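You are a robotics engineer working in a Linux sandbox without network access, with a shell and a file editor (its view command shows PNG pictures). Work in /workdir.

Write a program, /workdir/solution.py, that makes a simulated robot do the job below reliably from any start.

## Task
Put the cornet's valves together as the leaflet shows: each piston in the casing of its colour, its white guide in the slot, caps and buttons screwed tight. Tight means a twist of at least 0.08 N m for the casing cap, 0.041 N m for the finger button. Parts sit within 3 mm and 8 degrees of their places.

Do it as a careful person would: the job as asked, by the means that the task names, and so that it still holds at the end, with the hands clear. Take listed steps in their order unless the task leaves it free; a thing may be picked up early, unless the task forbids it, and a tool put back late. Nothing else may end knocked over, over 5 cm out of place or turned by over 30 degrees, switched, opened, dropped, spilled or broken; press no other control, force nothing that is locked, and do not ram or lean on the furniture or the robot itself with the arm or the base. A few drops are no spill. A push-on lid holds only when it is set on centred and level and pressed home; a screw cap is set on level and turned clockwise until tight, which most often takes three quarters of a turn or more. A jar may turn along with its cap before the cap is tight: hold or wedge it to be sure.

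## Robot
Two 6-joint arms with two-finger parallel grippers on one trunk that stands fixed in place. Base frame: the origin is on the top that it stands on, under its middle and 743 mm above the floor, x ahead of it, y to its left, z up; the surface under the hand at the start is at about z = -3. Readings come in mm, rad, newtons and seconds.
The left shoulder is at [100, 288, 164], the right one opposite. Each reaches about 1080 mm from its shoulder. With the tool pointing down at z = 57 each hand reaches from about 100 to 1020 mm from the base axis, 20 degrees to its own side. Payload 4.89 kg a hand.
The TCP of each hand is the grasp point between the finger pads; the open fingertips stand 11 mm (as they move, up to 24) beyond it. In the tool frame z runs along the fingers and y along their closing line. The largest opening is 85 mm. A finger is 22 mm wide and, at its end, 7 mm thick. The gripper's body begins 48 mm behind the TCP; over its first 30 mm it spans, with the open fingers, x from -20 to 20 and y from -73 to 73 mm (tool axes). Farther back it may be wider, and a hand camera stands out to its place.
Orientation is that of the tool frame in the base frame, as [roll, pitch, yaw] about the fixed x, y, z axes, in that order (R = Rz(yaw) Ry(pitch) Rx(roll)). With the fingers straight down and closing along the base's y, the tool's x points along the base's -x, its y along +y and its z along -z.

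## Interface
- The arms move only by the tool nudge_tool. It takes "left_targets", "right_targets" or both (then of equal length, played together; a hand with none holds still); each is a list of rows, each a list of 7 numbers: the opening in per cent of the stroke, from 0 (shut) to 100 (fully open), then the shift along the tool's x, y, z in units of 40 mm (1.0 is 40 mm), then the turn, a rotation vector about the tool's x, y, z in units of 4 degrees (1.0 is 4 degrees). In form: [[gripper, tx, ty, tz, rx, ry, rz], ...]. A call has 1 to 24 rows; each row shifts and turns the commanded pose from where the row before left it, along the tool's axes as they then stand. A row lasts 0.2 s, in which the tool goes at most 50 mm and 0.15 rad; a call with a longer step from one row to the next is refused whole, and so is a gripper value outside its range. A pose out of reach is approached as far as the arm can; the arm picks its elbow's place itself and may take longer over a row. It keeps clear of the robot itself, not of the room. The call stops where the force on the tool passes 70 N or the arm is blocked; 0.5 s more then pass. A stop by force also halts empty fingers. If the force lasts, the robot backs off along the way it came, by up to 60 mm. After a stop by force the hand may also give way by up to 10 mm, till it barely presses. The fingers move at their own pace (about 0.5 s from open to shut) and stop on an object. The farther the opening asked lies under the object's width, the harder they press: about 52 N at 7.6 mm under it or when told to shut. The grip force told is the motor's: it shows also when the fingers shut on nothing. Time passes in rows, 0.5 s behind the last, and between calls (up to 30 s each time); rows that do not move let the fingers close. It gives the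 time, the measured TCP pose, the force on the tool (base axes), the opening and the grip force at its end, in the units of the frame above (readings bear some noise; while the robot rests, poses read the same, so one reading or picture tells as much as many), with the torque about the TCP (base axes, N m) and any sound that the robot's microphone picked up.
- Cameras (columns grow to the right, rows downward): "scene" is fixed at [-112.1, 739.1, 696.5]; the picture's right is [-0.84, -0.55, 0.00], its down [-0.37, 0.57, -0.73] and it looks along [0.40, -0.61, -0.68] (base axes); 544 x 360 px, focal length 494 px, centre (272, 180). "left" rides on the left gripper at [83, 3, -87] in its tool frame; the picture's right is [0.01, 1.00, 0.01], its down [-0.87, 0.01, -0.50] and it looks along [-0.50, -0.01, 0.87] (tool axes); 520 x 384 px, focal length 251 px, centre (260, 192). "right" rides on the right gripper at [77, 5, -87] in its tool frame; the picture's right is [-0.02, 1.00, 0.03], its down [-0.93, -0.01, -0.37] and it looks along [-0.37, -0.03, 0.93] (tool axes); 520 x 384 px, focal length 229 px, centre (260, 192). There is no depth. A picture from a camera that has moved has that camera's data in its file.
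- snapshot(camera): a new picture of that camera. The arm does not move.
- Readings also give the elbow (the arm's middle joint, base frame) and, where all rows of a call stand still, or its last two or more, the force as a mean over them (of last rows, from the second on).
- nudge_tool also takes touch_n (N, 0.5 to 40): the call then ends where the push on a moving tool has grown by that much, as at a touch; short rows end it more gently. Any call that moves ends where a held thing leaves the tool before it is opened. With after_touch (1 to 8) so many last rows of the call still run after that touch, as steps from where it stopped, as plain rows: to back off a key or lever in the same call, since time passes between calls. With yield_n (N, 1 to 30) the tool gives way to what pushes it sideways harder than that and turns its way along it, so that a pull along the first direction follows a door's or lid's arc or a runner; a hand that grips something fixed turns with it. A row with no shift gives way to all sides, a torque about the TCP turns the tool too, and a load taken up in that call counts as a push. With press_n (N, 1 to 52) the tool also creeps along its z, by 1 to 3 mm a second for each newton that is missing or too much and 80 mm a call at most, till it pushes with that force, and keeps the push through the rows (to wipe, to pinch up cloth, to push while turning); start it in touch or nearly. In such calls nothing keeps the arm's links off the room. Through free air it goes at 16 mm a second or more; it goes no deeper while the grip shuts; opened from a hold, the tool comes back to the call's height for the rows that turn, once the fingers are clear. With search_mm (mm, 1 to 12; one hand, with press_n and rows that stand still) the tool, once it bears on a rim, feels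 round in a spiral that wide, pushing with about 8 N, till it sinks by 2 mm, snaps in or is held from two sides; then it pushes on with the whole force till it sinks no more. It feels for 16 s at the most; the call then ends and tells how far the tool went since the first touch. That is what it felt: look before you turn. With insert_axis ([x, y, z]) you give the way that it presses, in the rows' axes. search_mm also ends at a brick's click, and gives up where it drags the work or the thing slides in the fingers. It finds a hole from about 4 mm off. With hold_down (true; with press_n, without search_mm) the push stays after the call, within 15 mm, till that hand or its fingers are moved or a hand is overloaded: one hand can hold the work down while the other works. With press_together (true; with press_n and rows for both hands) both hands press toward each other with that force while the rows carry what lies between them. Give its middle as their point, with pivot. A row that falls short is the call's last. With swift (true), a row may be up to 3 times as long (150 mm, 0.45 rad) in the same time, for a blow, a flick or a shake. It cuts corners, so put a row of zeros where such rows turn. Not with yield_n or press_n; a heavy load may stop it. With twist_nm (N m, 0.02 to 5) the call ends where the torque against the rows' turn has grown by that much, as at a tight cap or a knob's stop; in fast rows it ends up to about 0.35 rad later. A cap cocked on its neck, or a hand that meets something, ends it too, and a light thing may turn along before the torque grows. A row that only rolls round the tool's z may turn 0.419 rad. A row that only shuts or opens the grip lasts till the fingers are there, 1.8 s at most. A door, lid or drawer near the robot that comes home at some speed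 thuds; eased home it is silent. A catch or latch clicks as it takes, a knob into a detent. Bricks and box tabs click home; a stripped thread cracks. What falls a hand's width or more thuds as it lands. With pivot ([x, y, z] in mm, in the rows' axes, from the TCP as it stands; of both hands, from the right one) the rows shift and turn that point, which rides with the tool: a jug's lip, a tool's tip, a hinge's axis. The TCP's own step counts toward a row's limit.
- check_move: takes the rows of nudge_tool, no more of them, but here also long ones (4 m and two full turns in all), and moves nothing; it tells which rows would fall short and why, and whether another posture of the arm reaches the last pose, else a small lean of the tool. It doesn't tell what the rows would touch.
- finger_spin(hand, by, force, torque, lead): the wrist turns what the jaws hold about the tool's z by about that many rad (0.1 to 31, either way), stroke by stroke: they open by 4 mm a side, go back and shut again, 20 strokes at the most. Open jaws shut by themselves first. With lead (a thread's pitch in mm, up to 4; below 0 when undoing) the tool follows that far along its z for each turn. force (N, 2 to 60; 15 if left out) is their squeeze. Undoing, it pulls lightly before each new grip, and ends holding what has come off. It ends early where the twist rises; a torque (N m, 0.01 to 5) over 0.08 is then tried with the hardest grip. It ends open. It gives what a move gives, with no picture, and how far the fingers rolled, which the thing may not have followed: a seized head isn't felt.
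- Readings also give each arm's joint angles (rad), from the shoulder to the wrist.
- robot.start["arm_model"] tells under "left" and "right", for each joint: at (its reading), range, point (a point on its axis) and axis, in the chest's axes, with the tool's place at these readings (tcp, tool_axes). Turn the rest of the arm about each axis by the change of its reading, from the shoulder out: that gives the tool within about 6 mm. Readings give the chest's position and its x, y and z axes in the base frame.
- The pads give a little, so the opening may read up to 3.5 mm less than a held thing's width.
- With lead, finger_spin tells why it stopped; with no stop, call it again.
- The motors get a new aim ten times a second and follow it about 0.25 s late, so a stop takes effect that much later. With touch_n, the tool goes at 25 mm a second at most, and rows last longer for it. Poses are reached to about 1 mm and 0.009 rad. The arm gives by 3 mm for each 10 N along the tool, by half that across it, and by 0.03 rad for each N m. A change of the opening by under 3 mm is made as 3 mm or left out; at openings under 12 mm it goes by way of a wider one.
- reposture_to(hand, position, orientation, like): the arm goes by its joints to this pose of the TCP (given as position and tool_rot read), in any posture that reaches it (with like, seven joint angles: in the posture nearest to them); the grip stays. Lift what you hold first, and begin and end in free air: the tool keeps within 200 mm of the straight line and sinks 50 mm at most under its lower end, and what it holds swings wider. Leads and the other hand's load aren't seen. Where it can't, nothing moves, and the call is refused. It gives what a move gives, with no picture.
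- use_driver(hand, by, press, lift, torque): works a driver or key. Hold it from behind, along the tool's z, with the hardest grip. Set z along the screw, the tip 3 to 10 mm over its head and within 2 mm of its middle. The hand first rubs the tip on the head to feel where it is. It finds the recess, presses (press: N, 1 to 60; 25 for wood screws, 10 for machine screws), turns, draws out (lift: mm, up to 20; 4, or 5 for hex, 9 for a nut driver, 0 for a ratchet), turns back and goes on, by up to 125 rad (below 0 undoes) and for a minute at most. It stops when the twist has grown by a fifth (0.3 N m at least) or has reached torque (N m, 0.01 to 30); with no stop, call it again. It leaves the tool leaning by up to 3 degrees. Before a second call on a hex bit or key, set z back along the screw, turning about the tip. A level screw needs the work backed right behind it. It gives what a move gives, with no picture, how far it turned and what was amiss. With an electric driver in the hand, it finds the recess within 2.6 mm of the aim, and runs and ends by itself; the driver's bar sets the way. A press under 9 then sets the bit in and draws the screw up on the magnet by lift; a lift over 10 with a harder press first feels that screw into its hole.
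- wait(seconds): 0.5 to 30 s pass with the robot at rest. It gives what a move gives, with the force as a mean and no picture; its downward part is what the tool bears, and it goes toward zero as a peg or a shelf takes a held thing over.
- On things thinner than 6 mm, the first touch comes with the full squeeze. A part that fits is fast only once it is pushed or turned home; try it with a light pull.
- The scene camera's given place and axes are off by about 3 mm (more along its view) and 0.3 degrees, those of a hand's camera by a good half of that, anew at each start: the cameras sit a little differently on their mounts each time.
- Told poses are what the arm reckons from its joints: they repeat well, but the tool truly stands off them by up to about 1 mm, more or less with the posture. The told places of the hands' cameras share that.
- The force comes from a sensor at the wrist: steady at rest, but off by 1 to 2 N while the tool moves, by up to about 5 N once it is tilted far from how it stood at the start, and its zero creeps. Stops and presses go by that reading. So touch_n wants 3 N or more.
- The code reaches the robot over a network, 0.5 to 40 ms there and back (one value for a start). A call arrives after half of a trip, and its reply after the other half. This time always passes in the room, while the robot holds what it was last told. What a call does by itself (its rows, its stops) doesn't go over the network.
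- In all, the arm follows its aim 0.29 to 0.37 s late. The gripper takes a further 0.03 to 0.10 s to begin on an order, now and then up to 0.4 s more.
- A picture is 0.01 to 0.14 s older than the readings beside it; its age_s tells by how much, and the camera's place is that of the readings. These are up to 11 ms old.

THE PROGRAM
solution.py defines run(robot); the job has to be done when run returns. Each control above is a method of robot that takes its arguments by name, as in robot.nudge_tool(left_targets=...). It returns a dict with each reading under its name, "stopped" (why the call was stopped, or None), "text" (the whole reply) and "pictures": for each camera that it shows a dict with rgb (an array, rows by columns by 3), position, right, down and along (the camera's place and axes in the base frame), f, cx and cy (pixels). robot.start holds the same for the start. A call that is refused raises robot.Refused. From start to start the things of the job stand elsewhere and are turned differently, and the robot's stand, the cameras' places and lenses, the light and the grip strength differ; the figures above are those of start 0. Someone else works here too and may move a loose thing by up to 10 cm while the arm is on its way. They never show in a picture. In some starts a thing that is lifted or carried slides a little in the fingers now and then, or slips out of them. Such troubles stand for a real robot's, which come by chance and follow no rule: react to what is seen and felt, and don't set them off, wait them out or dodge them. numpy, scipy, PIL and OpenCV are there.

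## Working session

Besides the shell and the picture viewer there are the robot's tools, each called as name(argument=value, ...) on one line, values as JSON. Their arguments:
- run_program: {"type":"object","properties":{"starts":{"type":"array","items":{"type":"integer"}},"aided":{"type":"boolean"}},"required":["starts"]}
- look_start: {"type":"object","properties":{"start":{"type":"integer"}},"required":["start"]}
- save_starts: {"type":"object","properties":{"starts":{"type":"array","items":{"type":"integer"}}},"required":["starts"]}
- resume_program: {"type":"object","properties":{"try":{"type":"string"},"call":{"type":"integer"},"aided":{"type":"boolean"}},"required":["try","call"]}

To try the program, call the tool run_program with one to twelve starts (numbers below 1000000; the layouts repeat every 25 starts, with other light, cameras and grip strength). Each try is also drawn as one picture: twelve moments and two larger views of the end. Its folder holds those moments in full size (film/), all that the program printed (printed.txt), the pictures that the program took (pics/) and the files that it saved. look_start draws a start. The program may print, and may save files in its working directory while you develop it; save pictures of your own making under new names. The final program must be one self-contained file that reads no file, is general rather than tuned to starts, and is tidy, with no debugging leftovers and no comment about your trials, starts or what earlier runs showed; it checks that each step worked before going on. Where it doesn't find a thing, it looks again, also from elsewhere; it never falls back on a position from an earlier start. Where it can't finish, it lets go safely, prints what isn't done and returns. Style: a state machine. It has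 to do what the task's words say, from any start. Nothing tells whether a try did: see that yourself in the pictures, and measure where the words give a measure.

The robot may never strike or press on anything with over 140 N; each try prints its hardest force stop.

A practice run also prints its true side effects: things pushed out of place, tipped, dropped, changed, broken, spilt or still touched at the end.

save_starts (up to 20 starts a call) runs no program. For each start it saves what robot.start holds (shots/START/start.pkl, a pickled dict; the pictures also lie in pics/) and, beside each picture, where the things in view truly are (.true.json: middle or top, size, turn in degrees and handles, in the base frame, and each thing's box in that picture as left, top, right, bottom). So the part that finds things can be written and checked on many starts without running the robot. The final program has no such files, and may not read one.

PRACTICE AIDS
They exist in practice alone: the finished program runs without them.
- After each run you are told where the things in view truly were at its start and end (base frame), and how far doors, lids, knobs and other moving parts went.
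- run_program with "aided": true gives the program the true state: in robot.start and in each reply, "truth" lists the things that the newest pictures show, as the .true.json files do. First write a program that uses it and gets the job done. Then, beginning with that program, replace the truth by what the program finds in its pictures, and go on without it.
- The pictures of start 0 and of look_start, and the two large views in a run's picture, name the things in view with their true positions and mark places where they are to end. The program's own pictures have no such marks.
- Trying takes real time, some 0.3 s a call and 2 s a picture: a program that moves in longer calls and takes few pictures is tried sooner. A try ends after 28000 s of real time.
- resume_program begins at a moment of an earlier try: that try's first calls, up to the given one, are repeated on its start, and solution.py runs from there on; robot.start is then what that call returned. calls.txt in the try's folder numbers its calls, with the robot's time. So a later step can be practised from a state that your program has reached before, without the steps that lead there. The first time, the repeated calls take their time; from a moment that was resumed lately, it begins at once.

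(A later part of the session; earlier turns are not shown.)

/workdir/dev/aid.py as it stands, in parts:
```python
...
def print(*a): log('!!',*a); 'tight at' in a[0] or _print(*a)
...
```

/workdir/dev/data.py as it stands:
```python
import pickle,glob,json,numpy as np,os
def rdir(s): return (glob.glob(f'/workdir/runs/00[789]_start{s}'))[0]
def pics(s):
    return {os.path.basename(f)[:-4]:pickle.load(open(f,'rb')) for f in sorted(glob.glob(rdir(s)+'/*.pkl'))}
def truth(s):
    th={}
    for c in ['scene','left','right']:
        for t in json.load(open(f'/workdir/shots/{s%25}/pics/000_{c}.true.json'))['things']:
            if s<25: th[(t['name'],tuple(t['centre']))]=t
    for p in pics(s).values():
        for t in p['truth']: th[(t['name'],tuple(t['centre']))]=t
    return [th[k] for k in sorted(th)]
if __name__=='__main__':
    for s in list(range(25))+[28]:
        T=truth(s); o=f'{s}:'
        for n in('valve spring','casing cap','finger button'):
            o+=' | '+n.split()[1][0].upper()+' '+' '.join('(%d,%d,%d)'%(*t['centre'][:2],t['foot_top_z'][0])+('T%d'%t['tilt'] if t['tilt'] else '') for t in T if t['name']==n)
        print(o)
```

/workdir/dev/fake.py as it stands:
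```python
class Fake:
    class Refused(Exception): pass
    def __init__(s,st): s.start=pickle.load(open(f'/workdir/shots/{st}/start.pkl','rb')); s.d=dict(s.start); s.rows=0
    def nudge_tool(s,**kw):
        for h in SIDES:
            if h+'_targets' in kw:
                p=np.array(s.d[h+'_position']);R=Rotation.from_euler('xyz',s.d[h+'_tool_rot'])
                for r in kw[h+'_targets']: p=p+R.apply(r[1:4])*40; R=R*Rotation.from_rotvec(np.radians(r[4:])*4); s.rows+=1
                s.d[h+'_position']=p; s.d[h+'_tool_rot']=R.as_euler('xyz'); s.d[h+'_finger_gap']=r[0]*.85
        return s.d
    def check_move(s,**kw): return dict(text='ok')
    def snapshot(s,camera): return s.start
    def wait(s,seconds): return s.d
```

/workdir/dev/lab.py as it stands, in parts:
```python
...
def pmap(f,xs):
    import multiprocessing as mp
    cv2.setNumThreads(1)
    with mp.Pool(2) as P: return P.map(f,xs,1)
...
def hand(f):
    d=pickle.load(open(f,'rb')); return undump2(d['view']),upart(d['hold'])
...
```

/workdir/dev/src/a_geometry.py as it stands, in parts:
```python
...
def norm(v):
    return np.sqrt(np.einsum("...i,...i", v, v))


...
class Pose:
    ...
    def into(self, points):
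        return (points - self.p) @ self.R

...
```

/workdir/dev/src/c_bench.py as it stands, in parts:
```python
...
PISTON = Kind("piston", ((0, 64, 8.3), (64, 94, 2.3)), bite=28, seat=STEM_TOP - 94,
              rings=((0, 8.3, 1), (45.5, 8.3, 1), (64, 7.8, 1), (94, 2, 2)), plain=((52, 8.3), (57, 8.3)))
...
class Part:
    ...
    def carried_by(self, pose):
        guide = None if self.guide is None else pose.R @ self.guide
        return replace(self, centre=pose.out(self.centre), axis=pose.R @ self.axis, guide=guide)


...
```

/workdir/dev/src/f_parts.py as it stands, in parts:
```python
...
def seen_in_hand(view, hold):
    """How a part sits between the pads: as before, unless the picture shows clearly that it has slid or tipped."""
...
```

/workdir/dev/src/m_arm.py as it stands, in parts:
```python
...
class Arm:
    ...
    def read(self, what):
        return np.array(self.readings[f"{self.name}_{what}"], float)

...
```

```bash
cd /workdir && cut -c1-170 runs/039_start47/log.txt | grep -v DISAGREE | grep "hand piston\|!!\|piston piston\|STOP" | grep -v tight | head -40; echo; cut -c1-170 runs/039_start38/log.txt | grep -v DISAGREE | grep "hand piston\|!!\|piston piston\|STOP" | grep -v tight | head -50; cat dev/t_hand.py
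```

```text
248   piston piston[192.7 277.6  57.8] T0 s33 blue g-163 | true blue piston [-0.7  0.4  0.2] T0 Y-73.0
259   hand piston[-0.2  0.  44.7] T179 s33 blue g-167 -> [-0.2  0.   9.1] -0.52 miss [-0.2  0.1  0.8] | true blue piston [ 0.5  0.5 -1.2] T0 Y-96.0
259 !! Setback: the piston has slid in the fingers.
264   hand piston[-0.4  0.  53.7] T179 s33 blue g-167 -> [-0.6  0.   4.7] -1.08 miss [0.2 0.1 0. ] | true blue piston [0.7 0.1 2.9] T1 Y-96.0
264 !! Setback: the piston has slid in the fingers.
269   hand piston[-1.   0.  58.4] T178 s33 blue g-167 -> [0. 0. 0.] 0.00 miss [ 0. -0. -0.] | true blue piston [ 0.1 -0.1  3.4] T1 Y-96.0
300 !! Setback: the piston does not go to its seat in the blue valve.
305   hand piston[-1.   0.  58.4] T178 s33 blue g-167 -> [-0.3  0.   0.5] -5.08 miss [ 0.1 -0.1 -0.2] | true blue piston [ 0.1  0.2 16.3] T2 Y-94.0
305 !! Setback: the piston has slid in the fingers.
310   hand piston[-1.3  0.  59. ] T173 s33 blue g-167 -> [0. 0. 0.] 0.00 miss [ 0.1 -0.3 -0. ] | true blue piston [-1.5  0.2 16.3] T8 Y-94.0
358   hand piston[-0.3 -0.  44.7] T179 s999 blue g-87 -> [0. 0. 0.] 0.00 miss [-0.2  0.1 -0.3] | true blue piston [-0.9  0.9  0.4] T0 Y-122.0
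387 !! Setback: the piston does not go to its seat in the blue valve.
392   hand piston[-0.3 -0.  44.7] T179 s999 blue g-87 -> [0. 0. 0.] 0.00 miss [0.4 0.4 0. ] | true blue piston [-0.8  0.4  0.2] T0 Y-125.0
421 !! Setback: the piston does not go to its seat in the blue valve.
427   hand piston[-0.3 -0.  44.7] T179 s999 blue g-87 -> [0. 0. 0.] 0.00 miss [ 0.2 -0.5  0.5] | true blue piston [-0.4 -1.9  0.9] T0 Y10.0
449   piston piston[248.7 275.1  57.8] T0 s53 red g-149 | true red piston [-0.7 -0.1  0.2] T0 Y-58.0
460   hand piston[ 0.5 -0.  44.7] T180 s53 red g-31 -> [0. 0. 0.] 0.00 miss [ 0.3 -0.3 -0.6] | true red piston [-0.8  0.2  0.3] T0 Y-92.0
504   piston piston[304.1 272.5  57.9] T0 s37 green g131 | true green piston [-1.1  0.5  0.1] T0 Y-143.0
515   hand piston[-0.1  0.  44.7] T179 s37 green g49 -> [0. 0. 0.] 0.00 miss [ 1.  -0.2  0.2] | true green piston [-1.1 -0.   0.1] T0 Y-97.0
549   piston piston[501.7 313.8  45.8] T0 s81 blue g-86 | true blue piston [ 0.3 -0.8  0.2] T0 Y10.0
560   hand piston[-0.2  0.  45.4] T180 s81 blue g-50 -> [0. 0. 0.] 0.00 miss [ 0.4  0.2 -0.9] | true blue piston [-1.8 -0.4 -2. ] T1 Y-88.0
835 STOP stopped in row 8 (left hand): the held thing left the tool; the commanded pose is now the measured one
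835 !! Setback: the left arm was stopped on its way: stopped in row 8 (left hand): the held thing left the tool; the commanded pose is now the measured one.
1275 !! The valves are put together.

205 !! Setback: the left arm was stopped on its way: the arm fell short.
306 !! Setback: the piston's guide was not seen.
330   piston piston[303.2 345.1  51.4] T0 s43 green g131 | true green piston [-1.2  0.9 -0.4] T0 Y-143.0
341   hand piston[ 0.2  0.  44.4] T179 s43 green g49 -> [0. 0. 0.] 0.00 miss [-0.1 -0.2  0.2] | true green piston [-0.9  0.5 -0.2] T0 Y-97.0
375   piston piston[358.6 342.5  51.3] T0 s47 red g-150 | true red piston [-0.6 -0.5 -0.3] T0 Y-58.0
386   hand piston[ 0.3  0.  44.4] T180 s47 red g-15 -> [0. 0. 0.] 0.00 miss [-0.9 -0.  -0.1] | true red piston [-0.8  0.   0.3] T0 Y-91.0
423   piston piston[248.7 347.8  51.4] T0 s36 blue g-160 | true blue piston [-0.7  0.2 -0.4] T0 Y-73.0
469   hand piston[-0.3  0.  48.7] T179 s36 blue g115 -> [0. 0. 0.] 0.00 miss [0.  0.3 0.1] | true blue piston [-1.6  0.2  0.1] T0 Y-102.0
489 !! Setback: the left arm was stopped: the arm fell short.
494   hand piston[-0.3  0.  48.7] T179 s36 blue g115 -> [0. 0. 0.] 0.00 miss [-0.  -0.1 -1.2] | true blue piston [-0.5  0.4 -0.4] T1 Y-105.0
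514 !! Setback: the left arm was stopped: the arm fell short.
519   hand piston[-0.3  0.  48.7] T179 s36 blue g115 -> [0. 0. 0.] 0.00 miss [ 0.2 -0.4 -0.4] | true blue piston [-0.   0.9 -0.1] T1 Y112.0
540   piston piston[379.3  60.2  39.8] T0 s66 blue g20 | true blue piston [ 0.7  0.8 -0.8] T0 Y112.0
551   hand piston[-0.  -0.  44.4] T179 s66 blue g115 -> [0. 0. 0.] 0.00 miss [-0.3  0.1  0. ] | true blue piston [-0.4 -0.2 -0.6] T0 Y-92.0
577 !! Setback: the left arm was stopped: the arm fell short.
582   hand piston[-0.  -0.  44.4] T179 s66 blue g115 -> [0. 0. 0.] 0.00 miss [-0.1  0.  -0.9] | true blue piston [-0.5 -0.  -0.9] T0 Y-107.0
608 !! Setback: the left arm was stopped: the arm fell short.
613   hand piston[-0.  -0.  44.4] T179 s66 blue g115 -> [0. 0. 0.] 0.00 miss [ 0.2 -0.3  0.1] | true blue piston [-0.1  0.7 -0.7] T2 Y110.0
638   piston piston[377.9  60.3  39.9] T0 s61 blue g21 | true blue piston [ 1.1  0.7 -0.9] T0 Y109.0
650   hand piston[-0.8 -0.  44.4] T179 s61 blue g144 -> [0. 0. 0.] 0.00 miss [0.2 0.2 0.1] | true blue piston [-0.9  0.3 -0.8] T0 Y-95.0
1440 !! The valves are put together.
exec(open('dev/lab.py').read())
def one(f):
    v,h=hand(f); o='%s %s '%(f[-20:-4],h.kind.name[:3]); pin=h.at(h.kind.height-h.kind.bite/2)
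    o+='ev%3.0f'%evidence([v],h.kind,h.size,v.tool.out(h.centre[None]),h.axis[None]@v.tool.R.T)[0]
    for d in [(0,0,0),(0,-3,0),(3,0,0),(-8,0,0),(0,0,6),(0,-4,-10)]:
        T=turn(EY,d[2]); p=replace(h,centre=pin+np.array([d[0],0,d[1]])+T@(h.centre-pin),axis=T@h.axis); r=seen_in_hand(v,p)
        e=r.at(0)-h.at(0); o+=' |     same      ' if r is p else ' |%4.1f %4.1f %5.1f'%(e[0],e[2],np.degrees(r.axis[0]-h.axis[0]))
    return h.kind.name,o
F=sorted(glob.glob(sys.argv[1]))
print('\n'.join(o for _,o in sorted(pmap(one,F))))
```

```bash
cd /workdir && cut -c1-170 runs/039_start25/log.txt | grep -v DISAGREE | grep "hand piston\|!!\|piston piston\|STOP" | grep -v tight | head -50;  cut -c1-150 runs/039_start25/log.txt | grep -v DISAGREE | awk '$1>1225' | grep -v "views\|sinks False" | head -120
```

```text
187 STOP stopped in row 8 (left hand): the held thing left the tool; the commanded pose is now the measured one
187 !! Setback: the left arm was stopped on its way: stopped in row 8 (left hand): the held thing left the tool; the commanded pose is now the measured one.
399 !! Setback: the piston's guide was not seen.
418   piston piston[270.7 402.1  61.3] T0 s40 red g-151 | true red piston [ 0.3 -1.1 -0.3] T0 Y-62.0
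433   hand piston[ 0.   0.  44.6] T180 s40 red g-14 -> [0. 0. 0.] 0.00 miss [-0.  -0.2 -0.5] | true red piston [-0.9 -0.1  0.1] T0 Y-98.0
472   piston piston[329.8 395.6  60.4] T0 s41 green g124 | true green piston [0.2 0.4 0.6] T0 Y-147.0
489   hand piston[-0.3  0.  46.8] T179 s41 green g116 -> [0. 0. 0.] 0.00 miss [-0.3 -0.3 -0.2] | true green piston [-0.4  0.3  0.4] T0 Y-163.0
526   piston piston[ 499.7 -259.7   48.1] T0 s73 green g111 | true green piston [ 0.3  0.7 -0.1] T0 Y-164.0
538   hand piston[-0.1  0.  46.6] T179 s73 green g114 -> [0. 0. 0.] 0.00 miss [-0.4 -0.5  0.5] | true green piston [-0.4  0.   0.4] T0 Y-103.0
611   piston piston[211.7 408.8  60.2] T0 s29 blue g-166 | true blue piston [ 0.3 -0.8  0.8] T0 Y-77.0
628   hand piston[ 0.1 -0.  46.1] T180 s29 blue g106 -> [0. 0. 0.] 0.00 miss [-0.  -0.2  0.6] | true blue piston [-0.   0.4  0.6] T0 Y-151.0
656   piston piston[ 500.5 -260.2   48.1] T0 s74 blue g117 | true blue piston [ 0.5  1.2 -0.1] T0 Y-152.0
663 STOP stopped in row 16 (right hand): the held thing left the tool; the commanded pose is now the measured one
663 !! Setback: the right arm was stopped on its way: stopped in row 16 (right hand): the held thing left the tool; the commanded pose is now the measured one.
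666 STOP stopped in row 4 (right hand): the force on the tool passed its limit at 85 N (the readings are from after the stop); the commanded pose is now the measured one
666 !! Setback: the right arm was stopped on its way: stopped in row 4 (right hand): the force on the tool passed its limit at 85 N (the readings are from after the stop)
669 STOP stopped in row 2 (right hand): the force on the tool passed its limit at 78 N (the readings are from after the stop); the commanded pose is now the measured one
669 !! Setback: the right arm was stopped on its way: stopped in row 2 (right hand): the force on the tool passed its limit at 78 N (the readings are from after the stop)
712   piston piston[ 488.  -234.7   48.4] T0 s75 blue g122 | true blue piston [ 0.   0.7 -0.4] T0 Y-151.0
723   hand piston[ 5.9 -0.  44.9] T169 s75 blue g118 -> [0. 0. 0.] 0.00 miss [ 0.5  0.4 -0.7] | true blue piston [-1.  -0.2 -0.6] T0 Y-101.0
1254 STOP stopped in row 1 (right hand): the held thing left the tool; the commanded pose is now the measured one
1254 !! Setback: the button has left the fingers.
1267 STOP stopped in row 6 (right hand): the held thing left the tool; the commanded pose is now the measured one
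1267 !! Setback: the right arm was stopped on its way: stopped in row 6 (right hand): the held thing left the tool; the commanded pose is now the measured one.
1601 !! CALL CAP
   cap[345.9 101.4   2.2] T1 s66; cap[300.  187.9   3.3] T2 s65; cap[91.8 96.1  2.4] T2 s61; spring[381.1 183.7  17.1] T0 s46; button[345.8 -56.5   5.
1242   rec button[319.1 -20.1   4.8] T0 s40 | true finger button [-0.1  0.1  0.2] T0 Y-163.0
1242 PICK right t2467 cpu247 mem469
1247   close True 17.90 18.41 28.2 [0.4 0.1 1.2]
1248 CARRY right t2487 cpu247 mem469
1250 INSERT right t2490 cpu248 mem469
1254 STOP stopped in row 1 (right hand): the held thing left the tool; the commanded pose is now the measured one
1254 !! Setback: the button has left the fingers.
1254 RECOVER right t2495 cpu248 mem469
1255 CHECK right t2496 cpu248 mem469
1260    proud -0.30 True [-0.5  0.   1.7] 0.00
1261 PICK right t2506 cpu248 mem469
1266   close True 18.40 18.41 27.7 [-3.7  1.2  1.6]
1267 STOP stopped in row 6 (right hand): the held thing left the tool; the commanded pose is now the measured one
1267 !! Setback: the right arm was stopped on its way: stopped in row 6 (right hand): the held thing left the tool; the commanded pose is now the meas
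1267 RECOVER right t2516 cpu248 mem469
1268 CHOOSE button green button[319.1 -20.1   4.8] T0 s9
1268 SEARCH right t2517 cpu248 mem469
1290 CHOOSE button green button[194.6  98.8 174.5] T0 s9
1290 SEARCH right t2556 cpu255 mem469
1307 CHOOSE button green button[194.6  98.8 174.5] T0 s9
1307 SEARCH right t2590 cpu262 mem469
1327 CHOOSE button green button[194.6  98.8 174.5] T0 s9
1327 SEARCH right t2625 cpu267 mem469
1348 CHOOSE button green button[194.6  98.8 174.5] T0 s9
1348 SEARCH right t2666 cpu273 mem469
1365 CHOOSE button green button[194.6  98.8 174.5] T0 s9
1365 EXAMINE left t2692 cpu279 mem469
1383   rec button[202.8  88.5  27.6] T90 s-6 | true valve spring [-7.8  9.5 21.4] T0 Y105.0
1383 CHOOSE button green button[279.3 336.6  17.1] T90 s8
1383 SEARCH left t2724 cpu283 mem469
1405 CHOOSE button green button[279.3 336.6  17.1] T90 s8
1405 EXAMINE left t2752 cpu291 mem469
1423   rec button[268.5 336.4  15.3] T87 s-5 | true valve spring [ -70.5 -209.4   33.7] T0 Y-105.0
1423 CHOOSE button green button[ 152.3 -326.9    4. ] T0 s6
1423 EXAMINE right t2790 cpu300 mem469
1443   rec button[ 141.2 -331.8    6. ] T88 s2 | true valve spring [ 49.8 400.8  43. ] T0 Y-131.0
1443 CHOOSE button green cap[135.4 215.2   9. ] T21 s12
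1443 EXAMINE left t2831 cpu309 mem469
1464   rec button[133.8 209.6   6. ] T24 s-6 | true valve spring [ 64.2 -82.6  43. ] T0 Y-105.0
1464 CHOOSE button green cap[365.7 387.9  20.5] T90 s9
1464 SEARCH left t2881 cpu316 mem469
1482 CHOOSE button green cap[365.7 387.9  20.5] T90 s9
1482 EXAMINE left t2910 cpu322 mem469
1502   rec spring[366.9 387.9  13.1] T90 s2 | true valve spring [-168.9 -260.9   35.9] T0 Y-105.0
1502 CHOOSE button green button[202.6 304.5  10.3] T49 s8
1502 EXAMINE left t2947 cpu331 mem469
1518   rec cap[194.2 299.5  11.6] T131 s2 | true valve spring [   3.8 -172.5   37.4] T0 Y-105.0
1518 CHOOSE button green cap[176.3 407.9  20.8] T90 s8
1518 SEARCH left t2975 cpu337 mem469
1542 CHOOSE button green cap[176.3 407.9  20.8] T90 s8
1542 SEARCH left t3003 cpu343 mem469
1560 CHOOSE button green cap[176.3 407.9  20.8] T90 s8
1560 SEARCH left t3028 cpu348 mem469
1577 CHOOSE button green cap[176.3 407.9  20.8] T90 s8
1577 SEARCH left t3059 cpu353 mem469
1596 CHOOSE button green cap[ 170.4 -269.7    8.7] T26 s11
1596 EXAMINE right t3090 cpu360 mem469
1601 !! CALL CAP
```

```bash
cd /workdir && cut -c1-130 runs/039_start47/log.txt | grep -v DISAGREE | awk '$1>268 && $1<360' | grep -v "views" | head -90; cut -c1-130 runs/039_start38/log.txt | grep -v DISAGREE | awk '$1>468 && $1<495' | grep -v "views" | head -60; awk '$1>468 && $1<490' runs/039_start38/raw.txt | cut -c1-220
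```

```text
269   hand piston[-1.   0.  58.4] T178 s33 blue g-167 -> [0. 0. 0.] 0.00 miss [ 0. -0. -0.] | true blue piston [ 0.1 -0.1  3.4] T1
269 INSERT left t472 cpu66 mem434
272     press -10.00 20.00 -> -3.1* 0.00 [-0.6  0.1  0.6]
273     press -10.00 40.00 -> -14.0 0.00 [-2.3  2.5 20. ]
273   sinks True to -10.00 at -14.0 [0. 0.] 0.00 [-2.3  2.5 20. ]
274     slide -14.3 0.00 [-5.6  2.5 24.9] [1.5 0.6 0. ]
275     slide -14.3* 0.00 [0.2 0.  1.2] [1.5 0.6 0. ]
276     press -66.50 11.20 -> -14.3* 0.00 [ 0.2 -0.2  1. ]
277     slide -14.4 3.00 [ 0.1  1.6 21.4] [1.5 0.8 0. ]
278     slide -14.4* 6.00 [-0.1 -0.4  1.4] [1.5 0.7 0. ]
279     press -66.50 11.40 -> -14.8* 6.00 [0.1 0.2 0.8]
280     slide -14.8 0.00 [ 0.6  1.7 20.8] [1.6 1.  0. ]
281     slide -14.8* -6.00 [ 0.1 -0.2  1.3] [1.6 1.  0. ]
282     press -66.50 11.30 -> -14.8* -6.00 [0.2 0.  1.1]
283     slide -14.8 3.00 [-1.   0.8 21.3] [1.5 1.1 0. ]
284     slide -14.8* 12.00 [ 0.3 -0.4  1.7] [1.5 1.  0. ]
285     press -66.50 11.70 -> -14.8* 12.00 [0.1 0.  0.9]
286     slide -14.8 0.00 [-1.2 -0.1 21. ] [1.4 1.  0. ]
287     slide -14.9* -12.00 [-0.7  0.   1.1] [1.2 1.  0. ]
288     press -66.50 11.10 -> -14.9* -12.00 [-0.2  0.3  1. ]
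289     slide -14.8 3.00 [-1.3  1.  18.9] [1.1 1.2 0. ]
290     slide -14.9* 18.00 [-0.6  0.1  1.2] [1.  1.2 0. ]
291     press -66.50 11.20 -> -14.9* 18.00 [-0.5  0.   0.9]
292     slide -14.9 0.00 [-0.8  0.6 18.8] [0.8 1.3 0. ]
293     slide -14.9* -18.00 [-0.2  0.   1.3] [0.8 1.3 0. ]
294     press -66.50 11.30 -> -14.9* -18.00 [-0.2 -0.2  0.8]
295     slide -14.9 3.00 [-1.3  0.3 18.8] [0.6 1.3 0. ]
296     slide -14.9* 24.00 [-0.2  0.3  1.1] [0.6 1.3 0. ]
297     press -66.50 11.10 -> -14.7* 24.00 [-0.1  0.5  0.7]
298     slide -14.6 0.00 [ 0.4 -1.  20.2] [0.6 1.2 0. ]
299     slide -14.6* -24.00 [-0.4  0.   1.2] [0.6 1.2 0. ]
300     press -66.50 11.20 -> -14.6* -24.00 [-0.2  0.   0.7]
300 !! Setback: the piston does not go to its seat in the blue valve.
300 RECOVER left t523 cpu66 mem434
301 CARRY left t525 cpu66 mem434
305   hand piston[-1.   0.  58.4] T178 s33 blue g-167 -> [-0.3  0.   0.5] -5.08 miss [ 0.1 -0.1 -0.2] | true blue piston [ 0.1  0.
305 !! Setback: the piston has slid in the fingers.
305 RECOVER left t527 cpu66 mem434
306 CARRY left t528 cpu66 mem434
310   hand piston[-1.3  0.  59. ] T173 s33 blue g-167 -> [0. 0. 0.] 0.00 miss [ 0.1 -0.3 -0. ] | true blue piston [-1.5  0.2 16.3]
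310 INSERT left t530 cpu67 mem434
312   sinks True to -10.00 at -11.7 [0. 0.] 0.00 [-0.2  0.   0.7]
313     slide -15.6 0.00 [-2.7  1.7 19.3] [-0.4  0.3  0. ]
314     slide -15.6* 0.00 [-0.5  0.4  1.7] [-0.5  0.3  0. ]
315     press -66.50 11.70 -> -15.8* 0.00 [-0.5  0.   1.7]
316     slide -15.7 3.00 [-3.3  2.2 19.6] [-1.   0.6  0. ]
317     slide -15.9* 6.00 [-1.  -0.3  1.9] [-1.1  0.6  0. ]
318     press -66.50 11.90 -> -15.9* 6.00 [-0.7 -0.1  1.5]
319     slide -15.8 0.00 [-3.2  1.3 17.2] [-1.6  0.8  0. ]
320     slide -15.8* -6.00 [-1.   0.3  2.1] [-1.8  0.8  0. ]
321     press -66.50 12.10 -> -15.7* -6.00 [-0.7  0.1  1.4]
322     slide -16.1 3.00 [-3.3  0.2 18.1] [-2.2  0.9  0. ]
323     slide -16.6* 12.00 [-1.4 -1.2  1.4] [-2.5  0.7  0. ]
324     press -66.50 11.40 -> -15.8* 12.00 [-0.7 -0.2  1.1]
325     slide -16.4 0.00 [-3.7 -2.7 17.8] [-3.   0.3  0. ]
326     slide -16.6* -12.00 [-1.1 -0.7  1.9] [-3.2  0.2  0. ]
327     press -66.50 11.90 -> -16.5* -12.00 [-0.6 -0.1  1.4]
328     slide -16.6 3.00 [-4.8  0.6 16.3] [-3.9  0.3  0. ]
329     slide -24.1* 18.00 [1.1 0.9 0.6] [-3.7  0.4  0. ]
330     press -66.50 10.60 -> -24.1* 18.00 [1.  0.8 1.1]
331     slide -23.9 0.00 [ 4.2 -1.4 -1.6] [-3.1  0.2  0. ]
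332     slide -28.9* -18.00 [0.6 0.2 2.4] [-3.   0.2  0. ]
333     press -66.50 12.40 -> -28.9* -18.00 [-0.1 -0.5  2.1]
334     slide -28.4 3.00 [ 10.1  -1.  -11.4] [-1.5  0.1  0. ]
335     slide -30.7* 24.00 [ 2.1  1.6 -3.8] [-1.2  0.3  0. ]
336     press -66.50 10.00 -> -32.2* 24.00 [3.9 1.3 0.2]
337     slide -23.8 0.00 [ 1.1 -0.2 -2. ] [-1.   0.3  0. ]
338     slide -50.4 -24.00 [10.3  1.1  7.9] [0.5 0.4 0. ]
339     press -66.50 17.90 -> -70.0 -24.00 [6.4 2.9 2.1]
339 RELEASE left t580 cpu67 mem434
341 CHECK left t584 cpu67 mem434
345    proud 9.96 True [ 0.7 -0.4  2.2] 0.00
346    proud 9.96 True [ 0.8 -0.5  2.3] 0.00
347 PICK left t594 cpu67 mem434
353   close True 4.40 4.65 41.7 [2.7 0.2 1. ]
354 CARRY left t611 cpu67 mem434
358   hand piston[-0.3 -0.  44.7] T179 s999 blue g-87 -> [0. 0. 0.] 0.00 miss [-0.2  0.1 -0.3] | true blue piston [-0.9  0.9  0.4]
358 INSERT left t614 cpu67 mem435
469   hand piston[-0.3  0.  48.7] T179 s36 blue g115 -> [0. 0. 0.] 0.00 miss [0.  0.3 0.1] | true blue piston [-1.6  0.2  0.1] T0 
469 INSERT left t789 cpu97 mem443
472     press -10.00 20.00 -> -10.0 0.00 [-0.5 -0.3 14.3]
472   sinks True to -10.00 at -10.0 [0. 0.] 0.00 [-0.5 -0.3 14.3]
473     slide -17.8 0.00 [-0.4  0.  14.6] [-0.1  0.   0. ]
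474     slide -47.9 0.00 [-0.6  0.5 14.5] [-0.1  0.1  0. ]
475     press -66.50 24.50 -> -57.0* 0.00 [ 0.  -0.6  1.6]
476     slide -25.1 3.00 [  3.5  -2.2 -19.5] [ 0.4 -0.3  0. ]
477     slide -41.9 6.00 [-0.4  0.9 14.2] [ 0.3 -0.1  0. ]
478     press -66.50 24.20 -> -61.0 6.00 [-1.   6.  16.4]
479     slide -23.5 0.00 [  2.1  -0.3 -18.3] [ 0.6 -0.2  0. ]
480     slide -39.7 -6.00 [-3.3  5.7 17.4] [0.1 0.7 0. ]
481     press -66.50 27.40 -> -57.0* -6.00 [  0.5  -0.5 -17.1]
482     slide -23.7 3.00 [  2.3  -2.2 -19. ] [0.5 0.4 0. ]
483     slide -41.6 12.00 [-2.5  2.5 15.7] [0.1 0.7 0. ]
484     press -66.50 25.70 -> -60.5 12.00 [-3.1  3.7 15.6]
485     slide -23.7 0.00 [ -0.1  -1.  -18.7] [0.1 0.6 0. ]
486     slide -41.2 -12.00 [-3.5  3.7 16. ] [-0.4  1.1  0. ]
487     press -66.50 26.00 -> -57.1* -12.00 [  1.2  -1.9 -16.8]
488     slide -23.4 3.00 [  2.6  -2.9 -19. ] [-0.   0.7  0. ]
489 !! Setback: the left arm was stopped: the arm fell short.
489 RECOVER left t846 cpu97 mem443
490 CARRY left t848 cpu97 mem443
494   hand piston[-0.3  0.  48.7] T179 s36 blue g115 -> [0. 0. 0.] 0.00 miss [-0.  -0.1 -1.2] | true blue piston [-0.5  0.4 -0.4] 
494 INSERT left t851 cpu97 mem443
470 {'left_targets': 10, 'touch_n': 10.1} [245.4, 12.8, 225.3] [-3.14, -0.004, -1.185] [-0.4, -0.2, 0.0] [0.0, -0.08, -0.01] 4.5 None
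471 {'left_targets': 15, 'touch_n': 3.0} [246.0, 12.5, 219.6] [3.141, 0.004, -1.185] [0.6, -0.5, 0.2] [-0.07, -0.06, -0.01] 4.5 stopped in row 8 (left hand): the force on the tool changed 
472 {'left_targets': 15, 'touch_n': 18.79} [246.0, 12.6, 211.8] [3.141, 0.002, -1.185] [-0.4, -0.1, 13.3] [0.04, -0.07, -0.02] 4.5 None
473 {'left_targets': 2, 'touch_n': 25.7} [246.2, 12.6, 204.0] [3.141, 0.002, -1.185] [-0.3, 0.2, 13.6] [0.03, -0.03, -0.02] 4.5 None
474 {'left_targets': 7, 'touch_n': 25.4} [246.4, 12.7, 173.7] [3.141, 0.002, -1.185] [-0.5, 0.7, 13.5] [0.01, 0.0, -0.01] 4.5 None
475 {'left_targets': 20, 'touch_n': 10.0} [246.4, 12.8, 164.5] [3.14, 0.002, -1.185] [0.1, -0.4, 0.6] [-0.06, -0.12, -0.01] 4.5 stopped in row 15 (left hand): the force on the tool changed
476 {'left_targets': 7, 'touch_n': 40.0} [245.3, 13.1, 196.6] [-3.136, 0.0, -1.135] [3.6, -2.0, -20.5] [-0.12, -0.26, -0.04] 4.5 None
477 {'left_targets': 7, 'touch_n': 40.0} [246.4, 12.1, 179.7] [-3.14, 0.002, -1.083] [-0.3, 1.1, 13.2] [0.17, 0.03, -0.02] 4.5 None
478 {'left_targets': 20, 'touch_n': 10.01} [246.2, 12.5, 160.5] [-3.138, 0.005, -1.084] [-0.9, 6.2, 15.4] [0.2, 0.07, -0.03] 4.5 None
479 {'left_targets': 11, 'touch_n': 40.0} [245.8, 12.9, 198.2] [3.141, 0.002, -1.185] [2.2, -0.1, -19.3] [0.09, -0.14, -0.03] 4.5 None
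480 {'left_targets': 7, 'touch_n': 40.0} [246.0, 11.8, 181.9] [-3.136, 0.0, -1.291] [-3.2, 5.9, 16.4] [0.02, 0.14, 0.01] 4.5 None
481 {'left_targets': 21, 'touch_n': 10.34} [245.8, 12.1, 164.5] [-3.138, -0.002, -1.293] [0.6, -0.3, -18.1] [-0.16, -0.09, -0.02] 4.5 stopped in row 21 (left hand): the force on the tool changed
482 {'left_targets': 7, 'touch_n': 22.89} [245.7, 12.8, 198.0] [-3.14, -0.002, -1.133] [2.4, -2.0, -20.0] [-0.17, -0.16, -0.04] 4.5 None
483 {'left_targets': 7, 'touch_n': 40.0} [246.6, 12.2, 180.0] [-3.14, 0.005, -0.976] [-2.4, 2.7, 14.7] [0.21, 0.11, -0.02] 4.5 None
484 {'left_targets': 20, 'touch_n': 10.1} [246.5, 12.4, 161.0] [-3.14, 0.002, -0.976] [-3.0, 3.9, 14.6] [0.08, 0.1, -0.03] 4.5 None
485 {'left_targets': 11, 'touch_n': 40.0} [246.4, 12.7, 198.0] [3.14, 0.003, -1.178] [0.0, -0.8, -19.7] [-0.04, -0.08, -0.04] 4.5 None
486 {'left_targets': 7, 'touch_n': 40.0} [246.8, 12.0, 180.4] [3.138, 0.007, -1.393] [-3.4, 3.9, 15.0] [0.15, 0.14, -0.02] 4.5 None
487 {'left_targets': 20, 'touch_n': 10.21} [246.5, 12.4, 164.4] [3.138, 0.003, -1.393] [1.3, -1.7, -17.8] [-0.13, -0.03, -0.02] 4.5 stopped in row 20 (left hand): the force on the tool changed
488 {'left_targets': 7, 'touch_n': 23.11} [245.8, 13.7, 198.3] [3.142, -0.002, -1.133] [2.7, -2.7, -20.0] [-0.19, -0.2, -0.04] 4.5 None
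489 {'left_targets': 7, 'touch_n': 40.0} [246.7, 13.1, 184.5] [3.136, 0.0, -0.916] [-3.4, 0.8, 13.7] [0.08, 0.18, -0.03] 4.5 None
```

```bash
cd /workdir; grep -n "^ *48[5-9]\|^ *47[0-3]" runs/039_start38/calls.txt | cut -c1-600
```

```text
470:470 791.8 s nudge_tool
471:471 794.0 s nudge_tool
472:472 797.7 s nudge_tool
473:473 798.8 s nudge_tool
485:485 835.1 s nudge_tool
486:486 837.2 s nudge_tool
487:487 842.0 s nudge_tool
488:488 844.1 s nudge_tool
489:489 846.2 s nudge_tool
```

```bash
cd /workdir && cat dev/src/a_geometry.py
```

```text
"""Puts the three valves of a cornet together: springs, pistons, caps, finger buttons.

Lengths are in mm and in the base frame. Measures of the cornet and its parts are nominal; they are
multiplied by the size factor that is measured on the cornet. The state machine is at the end.
"""
import collections
import contextlib
import enum
import functools
import itertools
import math
from dataclasses import dataclass, field, replace

import cv2
import numpy as np
from scipy import ndimage
from scipy.optimize import least_squares
from scipy.sparse.csgraph import dijkstra
from scipy.spatial.transform import Rotation

# ---------------------------------------------------------------------------------------- geometry

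EX, EY, UP = np.eye(3)
POINTING_DOWN = np.diag([-1.0, 1.0, -1.0])


def norm(v):
    return np.sqrt(np.einsum("...i,...i", v, v))


def dot(a, b):
    return np.einsum("...i,...i", a, b)


def unit(v):
    v = np.asarray(v, float)
    return v / np.maximum(norm(v), 1e-9)[..., None]


def wrap(degrees):
    return (degrees + 180.0) % 360.0 - 180.0


def turn(axis, degrees):
    """Rotation matrix, or matrices, about an axis."""
    vector = np.radians(degrees)[..., None] * np.asarray(axis, float)
    return Rotation.from_rotvec(vector.reshape(-1, 3)).as_matrix().reshape(*vector.shape, 3)


def heading(degrees):
    angle = np.radians(degrees)
    return np.stack([np.cos(angle), np.sin(angle), 0 * angle], -1)


def bearing(v):
    return np.degrees(np.arctan2(v[..., 1], v[..., 0]))


def angle_between(a, b):
    return np.degrees(np.arccos(np.clip(dot(unit(a), unit(b)), -1, 1)))


def across(axis):
    """Two unit vectors at right angles to an axis and to each other."""
    first = unit(np.cross(axis, [0.31, 0.52, 0.43]))
    return first, np.cross(axis, first)


def axes_round(axis, way):
    """Axes whose z is the axis and whose x is turned toward the way."""
    side = unit(np.cross(axis, way))
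    return np.stack([np.cross(side, axis), side, axis + 0 * side], -1)


def tool_axes(yaw, pitch=0.0, roll=0.0):
    """The tool pointing down, its camera looking toward yaw; pitch tips the fingers that way."""
    return turn(UP, yaw) @ turn(-EY, pitch) @ turn(EX, roll) @ POINTING_DOWN


@dataclass(frozen=True)
class Pose:
    """A rigid placement, or an array of them."""
    p: np.ndarray
    R: np.ndarray

    def __getitem__(self, index):
        return Pose(self.p[index], self.R[index])

    def __len__(self):
        return len(self.p)

    @staticmethod
    def stack(poses):
        return Pose(np.concatenate([q.p.reshape(-1, 3) for q in poses]),
                    np.concatenate([q.R.reshape(-1, 3, 3) for q in poses]))

    @staticmethod
    def putting(local, target, axes):
        """The pose with these axes that puts a point of its own frame on the target."""
        p = target - np.einsum("...ij,...j", axes, np.asarray(local, float))
        return Pose(p, np.broadcast_to(axes, (*p.shape, 3)).copy())

    def shifted(self, by):
        return Pose.putting(np.zeros(3), self.p + by, self.R)

    def backed(self, distance):
        return self.shifted(-distance * self.R[..., 2])

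    def out(self, points):
        """Points of this frame in the base frame."""
        points = np.asarray(points, float)
        return points @ np.swapaxes(self.R, -1, -2) + (self.p[..., None, :] if points.ndim > 1 else self.p)

    def into(self, points):
        return (points - self.p) @ self.R

    def turn_to(self, other):
        """The rotation vector, in degrees and in this frame, that leads to the other's axes."""
        return np.degrees(Rotation.from_matrix(self.R.T @ other.R).as_rotvec())

    def toward(self, other, share):
        spin = Rotation.from_rotvec(share * np.radians(self.turn_to(other)))
        return Pose(self.p + share * (other.p - self.p), self.R @ spin.as_matrix())


def line_between(a, b, step=20.0, step_degrees=6.0):
    """Poses along the straight way from a to b, without a."""
    count = max(1, math.ceil(norm(b.p - a.p) / step), math.ceil(norm(a.turn_to(b)) / step_degrees))
    return a.toward(b, np.arange(1, count + 1)[:, None] / count)


class Solid:
    """A convex body, with the corners of its hull and the signed distance of points from it."""

    def bounds(self):
        return np.array([self.hull.min(0), self.hull.max(0)])


class Box(Solid):
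    def __init__(self, frame, low, high):
        low, high = np.asarray(low, float), np.asarray(high, float)
        self.frame = Pose(frame.out((low + high) / 2), frame.R)
        self.half = (high - low) / 2
        self.hull = frame.out(list(itertools.product(*zip(low, high))))

    def distance(self, points):
        over = np.abs(self.frame.into(points)) - self.half
        return norm(np.maximum(over, 0)) + np.minimum(over.max(-1), 0)


class Cone(Solid):
    """A cylinder or cone with flat ends."""

    def __init__(self, start, end, radius, end_radius=None):
        self.start, end = np.asarray(start, float), np.asarray(end, float)
        self.axis, self.length = unit(end - self.start), norm(end - self.start)
        self.radius = radius
        end_radius = radius if end_radius is None else end_radius
        self.slope = (end_radius - radius) / self.length
        ring = heading(np.arange(0, 360, 22.5))[:, :2] @ np.array(across(self.axis))
        self.hull = np.r_[self.start + radius * ring, end + end_radius * ring]

    def distance(self, points):
        offset = points - self.start
        along = offset @ self.axis
        radial = np.sqrt(np.maximum(dot(offset, offset) - along ** 2, 0))
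        side = (radial - self.radius - self.slope * np.clip(along, 0, self.length)) / math.hypot(1, self.slope)
        ends = np.maximum(-along, along - self.length)
        return np.hypot(np.maximum(side, 0), np.maximum(ends, 0)) + np.minimum(np.maximum(side, ends), 0)


def distance_to(solids, points, far=90.0):
    """Distance of each point from the nearest solid, exact up to far."""
    flat = points.reshape(-1, 3)
    x, y, z = np.ascontiguousarray(flat.T)
    nearest = np.full(len(flat), far)
    bounds = np.reshape([solid.bounds for solid in solids], (-1, 2, 3)) + [[-far], [far]]
    in_range = ((bounds[:, 0] < flat.max(0, initial=-np.inf)) & (bounds[:, 1] > flat.min(0, initial=np.inf))).all(-1)
    for solid, (low, high) in itertools.compress(zip(solids, bounds), in_range):
        near = np.flatnonzero((z < high[2]) & (z > low[2]) & (x > low[0]) & (x < high[0]) & (y > low[1]) & (y < high[1]))
        if len(near):
            nearest[near] = np.minimum(nearest[near], solid.distance(flat[near]))
    return nearest.reshape(points.shape[:-1])


def distance_to_segment(points, start, end):
    way = end - start
    share = np.clip(dot(points - start, way) / dot(way, way), 0, 1)
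    return norm(points - start - share[..., None] * way)


def maximise(score, mean, spread, rounds=8, samples=200):
    """Cross-entropy search; score takes rows of parameters. Gives the best row and its score."""
    rng = np.random.default_rng(0)
    mean, root = np.array(mean, float), np.diag(np.array(spread, float))
    best, best_score = mean, -np.inf
    for _ in range(rounds):
        rows = mean + rng.standard_normal((samples, len(mean))) @ root.T
        rows[0], rows[1] = mean, best
        scores = score(rows)
        order = np.argsort(-scores)[:max(8, samples // 10)]
        best, best_score = rows[order[0]], scores[order[0]]
        offsets = rows[order] - (mean + rows[order].mean(0)) / 2
        mean = rows[order].mean(0)
        root = np.linalg.cholesky(0.9 * offsets.T @ offsets / len(order) + 0.1 * root @ root.T + 1e-12 * np.eye(len(mean)))
    return best, float(best_score)
```

```bash
cd /workdir && cat > dev/t_hand2.py <<'E'
exec(open('dev/lab.py').read())
def one(f):
    v,h=hand(f)
    if h.kind is not PISTON or not v.truth: return None
    c=v.tool.out(h.centre); T=[t for t in v.truth if t['name'].endswith('piston')]
    if not T: return None
    t=min(T,key=lambda t:norm(c-t['centre'])); tc=v.tool.into(np.array(t['centre'],float))
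    if norm(tc-h.centre)>40: return None
    out=[]
    hs=[h]
    if norm(tc-h.centre)<2 and hash(f)%3==0: hs+=[replace(h,centre=h.centre+d*h.axis) for d in (8,14,19)]
    for g in hs:
        r=seen_in_hand(v,g); out.append((f[5:-4],g is h,tc-g.centre,r is not g,tc-r.centre,t['tilt'],r.carried_by(v.tool).tilt))
    return out
R=sum([r for r in pmap(one,sorted(glob.glob('runs/03[2-9]*/hand*.pkl')+glob.glob('runs/04*/hand*.pkl'))) if r],[])
print(len(R))
for f,real,d,ch,e,tt,rt in R:
    if norm(e)>2.5 or real and (ch or norm(d)>3): print(f,'real' if real else 'fake',d.round(1),ch,e.round(1),tt,'%.1f'%rt)
E
OMP_NUM_THREADS=1 PYTHONHASHSEED=1 python3 dev/t_hand2.py | tail -70
```

```text
038_start25/hand0513 real [-2.1  0.3  1. ] True [0.1 0.3 0.2] 3 4.6
038_start36/hand0361 fake [0.1 1.2 7.7] True [-1.2  1.2  1.9] 0 0.8
038_start36/hand0361 fake [ 0.1  1.2 13.7] True [-3.8  1.2  6.6] 0 1.5
038_start36/hand0361 fake [ 0.1  1.2 18.7] True [-3.1  1.2 18.8] 0 5.4
038_start38/hand0321 fake [-0.4  0.1  7.7] True [-2.   0.1  1.6] 1 0.4
038_start38/hand0321 fake [-0.5  0.1 13.7] False [-0.5  0.1 13.7] 1 0.1
038_start38/hand0321 fake [-0.5  0.1 18.7] False [-0.5  0.1 18.7] 1 0.1
038_start38/hand0397 fake [-1.   0.6 13.8] False [-1.   0.6 13.8] 0 0.1
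038_start38/hand0397 fake [-1.   0.6 18.8] False [-1.   0.6 18.8] 0 0.1
038_start40/hand0267 fake [ 0.7 -0.2  7.4] False [ 0.7 -0.2  7.4] 0 0.2
038_start40/hand0267 fake [ 0.7 -0.2 13.4] True [-1.7 -0.2 13.3] 0 3.0
038_start40/hand0267 fake [ 0.7 -0.2 18.4] False [ 0.7 -0.2 18.4] 0 0.2
038_start41/hand0362 fake [ 0.6 -1.  12.6] False [ 0.6 -1.  12.6] 0 0.2
038_start41/hand0362 fake [ 0.6 -1.  17.6] False [ 0.6 -1.  17.6] 0 0.2
038_start42/hand0306 fake [ 0.4  0.4 14.2] False [ 0.4  0.4 14.2] 0 0.2
038_start42/hand0306 fake [ 0.4  0.4 19.2] False [ 0.4  0.4 19.2] 0 0.2
038_start46/hand0259 fake [-1.4  0.  13.5] False [-1.4  0.  13.5] 0 0.3
038_start46/hand0259 fake [-1.4  0.  18.5] False [-1.4  0.  18.5] 0 0.3
038_start46/hand0394 real [ 1.6  0.7 13.6] True [1.1 0.7 0.9] 0 0.5
038_start49/hand0418 fake [ 0.2 -1.  14. ] False [ 0.2 -1.  14. ] 0 0.2
038_start49/hand0418 fake [ 0.2 -1.  19. ] False [ 0.2 -1.  19. ] 0 0.2
038_start49/hand0463 fake [ 1.5  0.2 13.7] False [ 1.5  0.2 13.7] 0 0.1
038_start49/hand0463 fake [ 1.5  0.2 18.7] False [ 1.5  0.2 18.7] 0 0.1
039_start25/hand0538 fake [-0.2  0.4  7.6] False [-0.2  0.4  7.6] 0 0.4
039_start25/hand0538 fake [-0.2  0.4 13.6] False [-0.2  0.4 13.6] 0 0.4
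039_start25/hand0538 fake [-0.2  0.4 18.6] False [-0.2  0.4 18.6] 0 0.4
039_start38/hand0341 fake [ 0.3  1.  14.2] True [-1.4  1.   3.3] 0 1.3
039_start38/hand0341 fake [ 0.4  1.  19.2] False [ 0.4  1.  19.2] 0 0.2
039_start38/hand0494 fake [-0.5  0.3  8.4] True [-1.5  0.3  2.1] 1 0.2
039_start38/hand0494 fake [-0.5  0.3 14.4] False [-0.5  0.3 14.4] 1 0.2
039_start38/hand0494 fake [-0.5  0.3 19.4] False [-0.5  0.3 19.4] 1 0.2
039_start38/hand0551 fake [0.  0.4 8.6] True [ 0.5  0.4 -3. ] 0 0.8
039_start38/hand0551 fake [ 0.   0.4 14.6] False [ 0.   0.4 14.6] 0 0.3
039_start38/hand0551 fake [-0.   0.4 19.6] False [-0.   0.4 19.6] 0 0.3
039_start38/hand0582 fake [-0.1  0.4  8.9] True [-2.8  0.4  5.6] 0 1.0
039_start38/hand0582 fake [-0.2  0.4 14.9] False [-0.2  0.4 14.9] 0 0.1
039_start38/hand0582 fake [-0.2  0.4 19.9] False [-0.2  0.4 19.9] 0 0.1
039_start47/hand0259 real [ 0.3 -0.4 10.2] True [ 0.5 -0.4  1.2] 0 0.5
039_start47/hand0264 real [0.2 0.  1.8] True [ 0.7  0.  -2.9] 1 1.0
039_start47/hand0264 fake [0.1 0.  9.8] True [ 0.6  0.  -2.8] 1 1.0
039_start47/hand0264 fake [-0.   0.  15.8] False [-0.   0.  15.8] 1 0.2
039_start47/hand0264 fake [-0.1  0.  20.8] True [-1.5  0.  18.6] 1 2.5
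039_start47/hand0269 real [ 0.1  0.1 -3.4] False [ 0.1  0.1 -3.4] 1 0.3
039_start47/hand0305 real [  0.3  -0.2 -15.7] True [  0.6  -0.2 -16.3] 2 5.1
039_start47/hand0310 real [  0.5  -0.5 -16.4] False [  0.5  -0.5 -16.4] 8 0.1
039_start47/hand0460 fake [ 0.8 -0.3 13.7] False [ 0.8 -0.3 13.7] 0 0.1
039_start47/hand0460 fake [ 0.8 -0.3 18.7] False [ 0.8 -0.3 18.7] 0 0.1
039_start47/hand0515 fake [ 0.8  0.8 13.9] False [ 0.8  0.8 13.9] 0 0.4
039_start47/hand0515 fake [ 0.8  0.8 18.9] False [ 0.8  0.8 18.9] 0 0.4
039_start47/hand0560 real [ 0.7 -1.7  2. ] False [ 0.7 -1.7  2. ] 1 0.4
039_start48/hand0348 fake [ 1.   1.4 14.3] False [ 1.   1.4 14.3] 0 0.3
039_start48/hand0348 fake [ 1.   1.4 19.3] False [ 1.   1.4 19.3] 0 0.3
039_start49/hand0599 fake [1.5 0.4 7.7] False [1.5 0.4 7.7] 0 0.1
039_start49/hand0599 fake [ 1.5  0.4 13.7] False [ 1.5  0.4 13.7] 0 0.1
039_start49/hand0599 fake [ 1.5  0.4 18.7] False [ 1.5  0.4 18.7] 0 0.1
039_start49/hand0669 fake [0.2 0.5 7.7] False [0.2 0.5 7.7] 0 0.1
039_start49/hand0669 fake [ 0.2  0.5 13.7] False [ 0.2  0.5 13.7] 0 0.1
039_start49/hand0669 fake [ 0.2  0.5 18.7] False [ 0.2  0.5 18.7] 0 0.1
039_start53/hand0500 real [ 0.3 -0.8 14.3] False [ 0.3 -0.8 14.3] 0 0.2
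039_start53/hand0521 real [ 0.2  0.  14.7] True [-0.5  0.  19. ] 0 1.3
039_start53/hand0526 real [-0.8 -1.3 18.9] False [-0.8 -1.3 18.9] 1 0.1
039_start53/hand0629 real [ 0.1 -1.3 18.3] True [-4.4 -1.3  8.5] 0 1.7
039_start53/hand0634 real [-5.1 -1.3  7.6] False [-5.1 -1.3  7.6] 2 0.2
039_start53/hand0671 real [-6.9 -0.2  8.2] False [-6.9 -0.2  8.2] 1 0.3
039_start53/hand0763 real [-6.1 -0.4 11.4] False [-6.1 -0.4 11.4] 0 0.2
039_start53/hand0946 fake [-1.8 -0.   8.1] False [-1.8 -0.   8.1] 0 0.1
039_start53/hand0946 fake [-2.9 -0.  14. ] False [-2.9 -0.  14. ] 0 0.1
039_start53/hand0946 fake [-3.7 -0.  18.9] False [-3.7 -0.  18.9] 0 0.1
039_start71/hand0322 fake [ 0.3  0.8 13.8] False [ 0.3  0.8 13.8] 0 0.1
039_start71/hand0322 fake [ 0.2  0.8 18.8] False [ 0.2  0.8 18.8] 0 0.1
```

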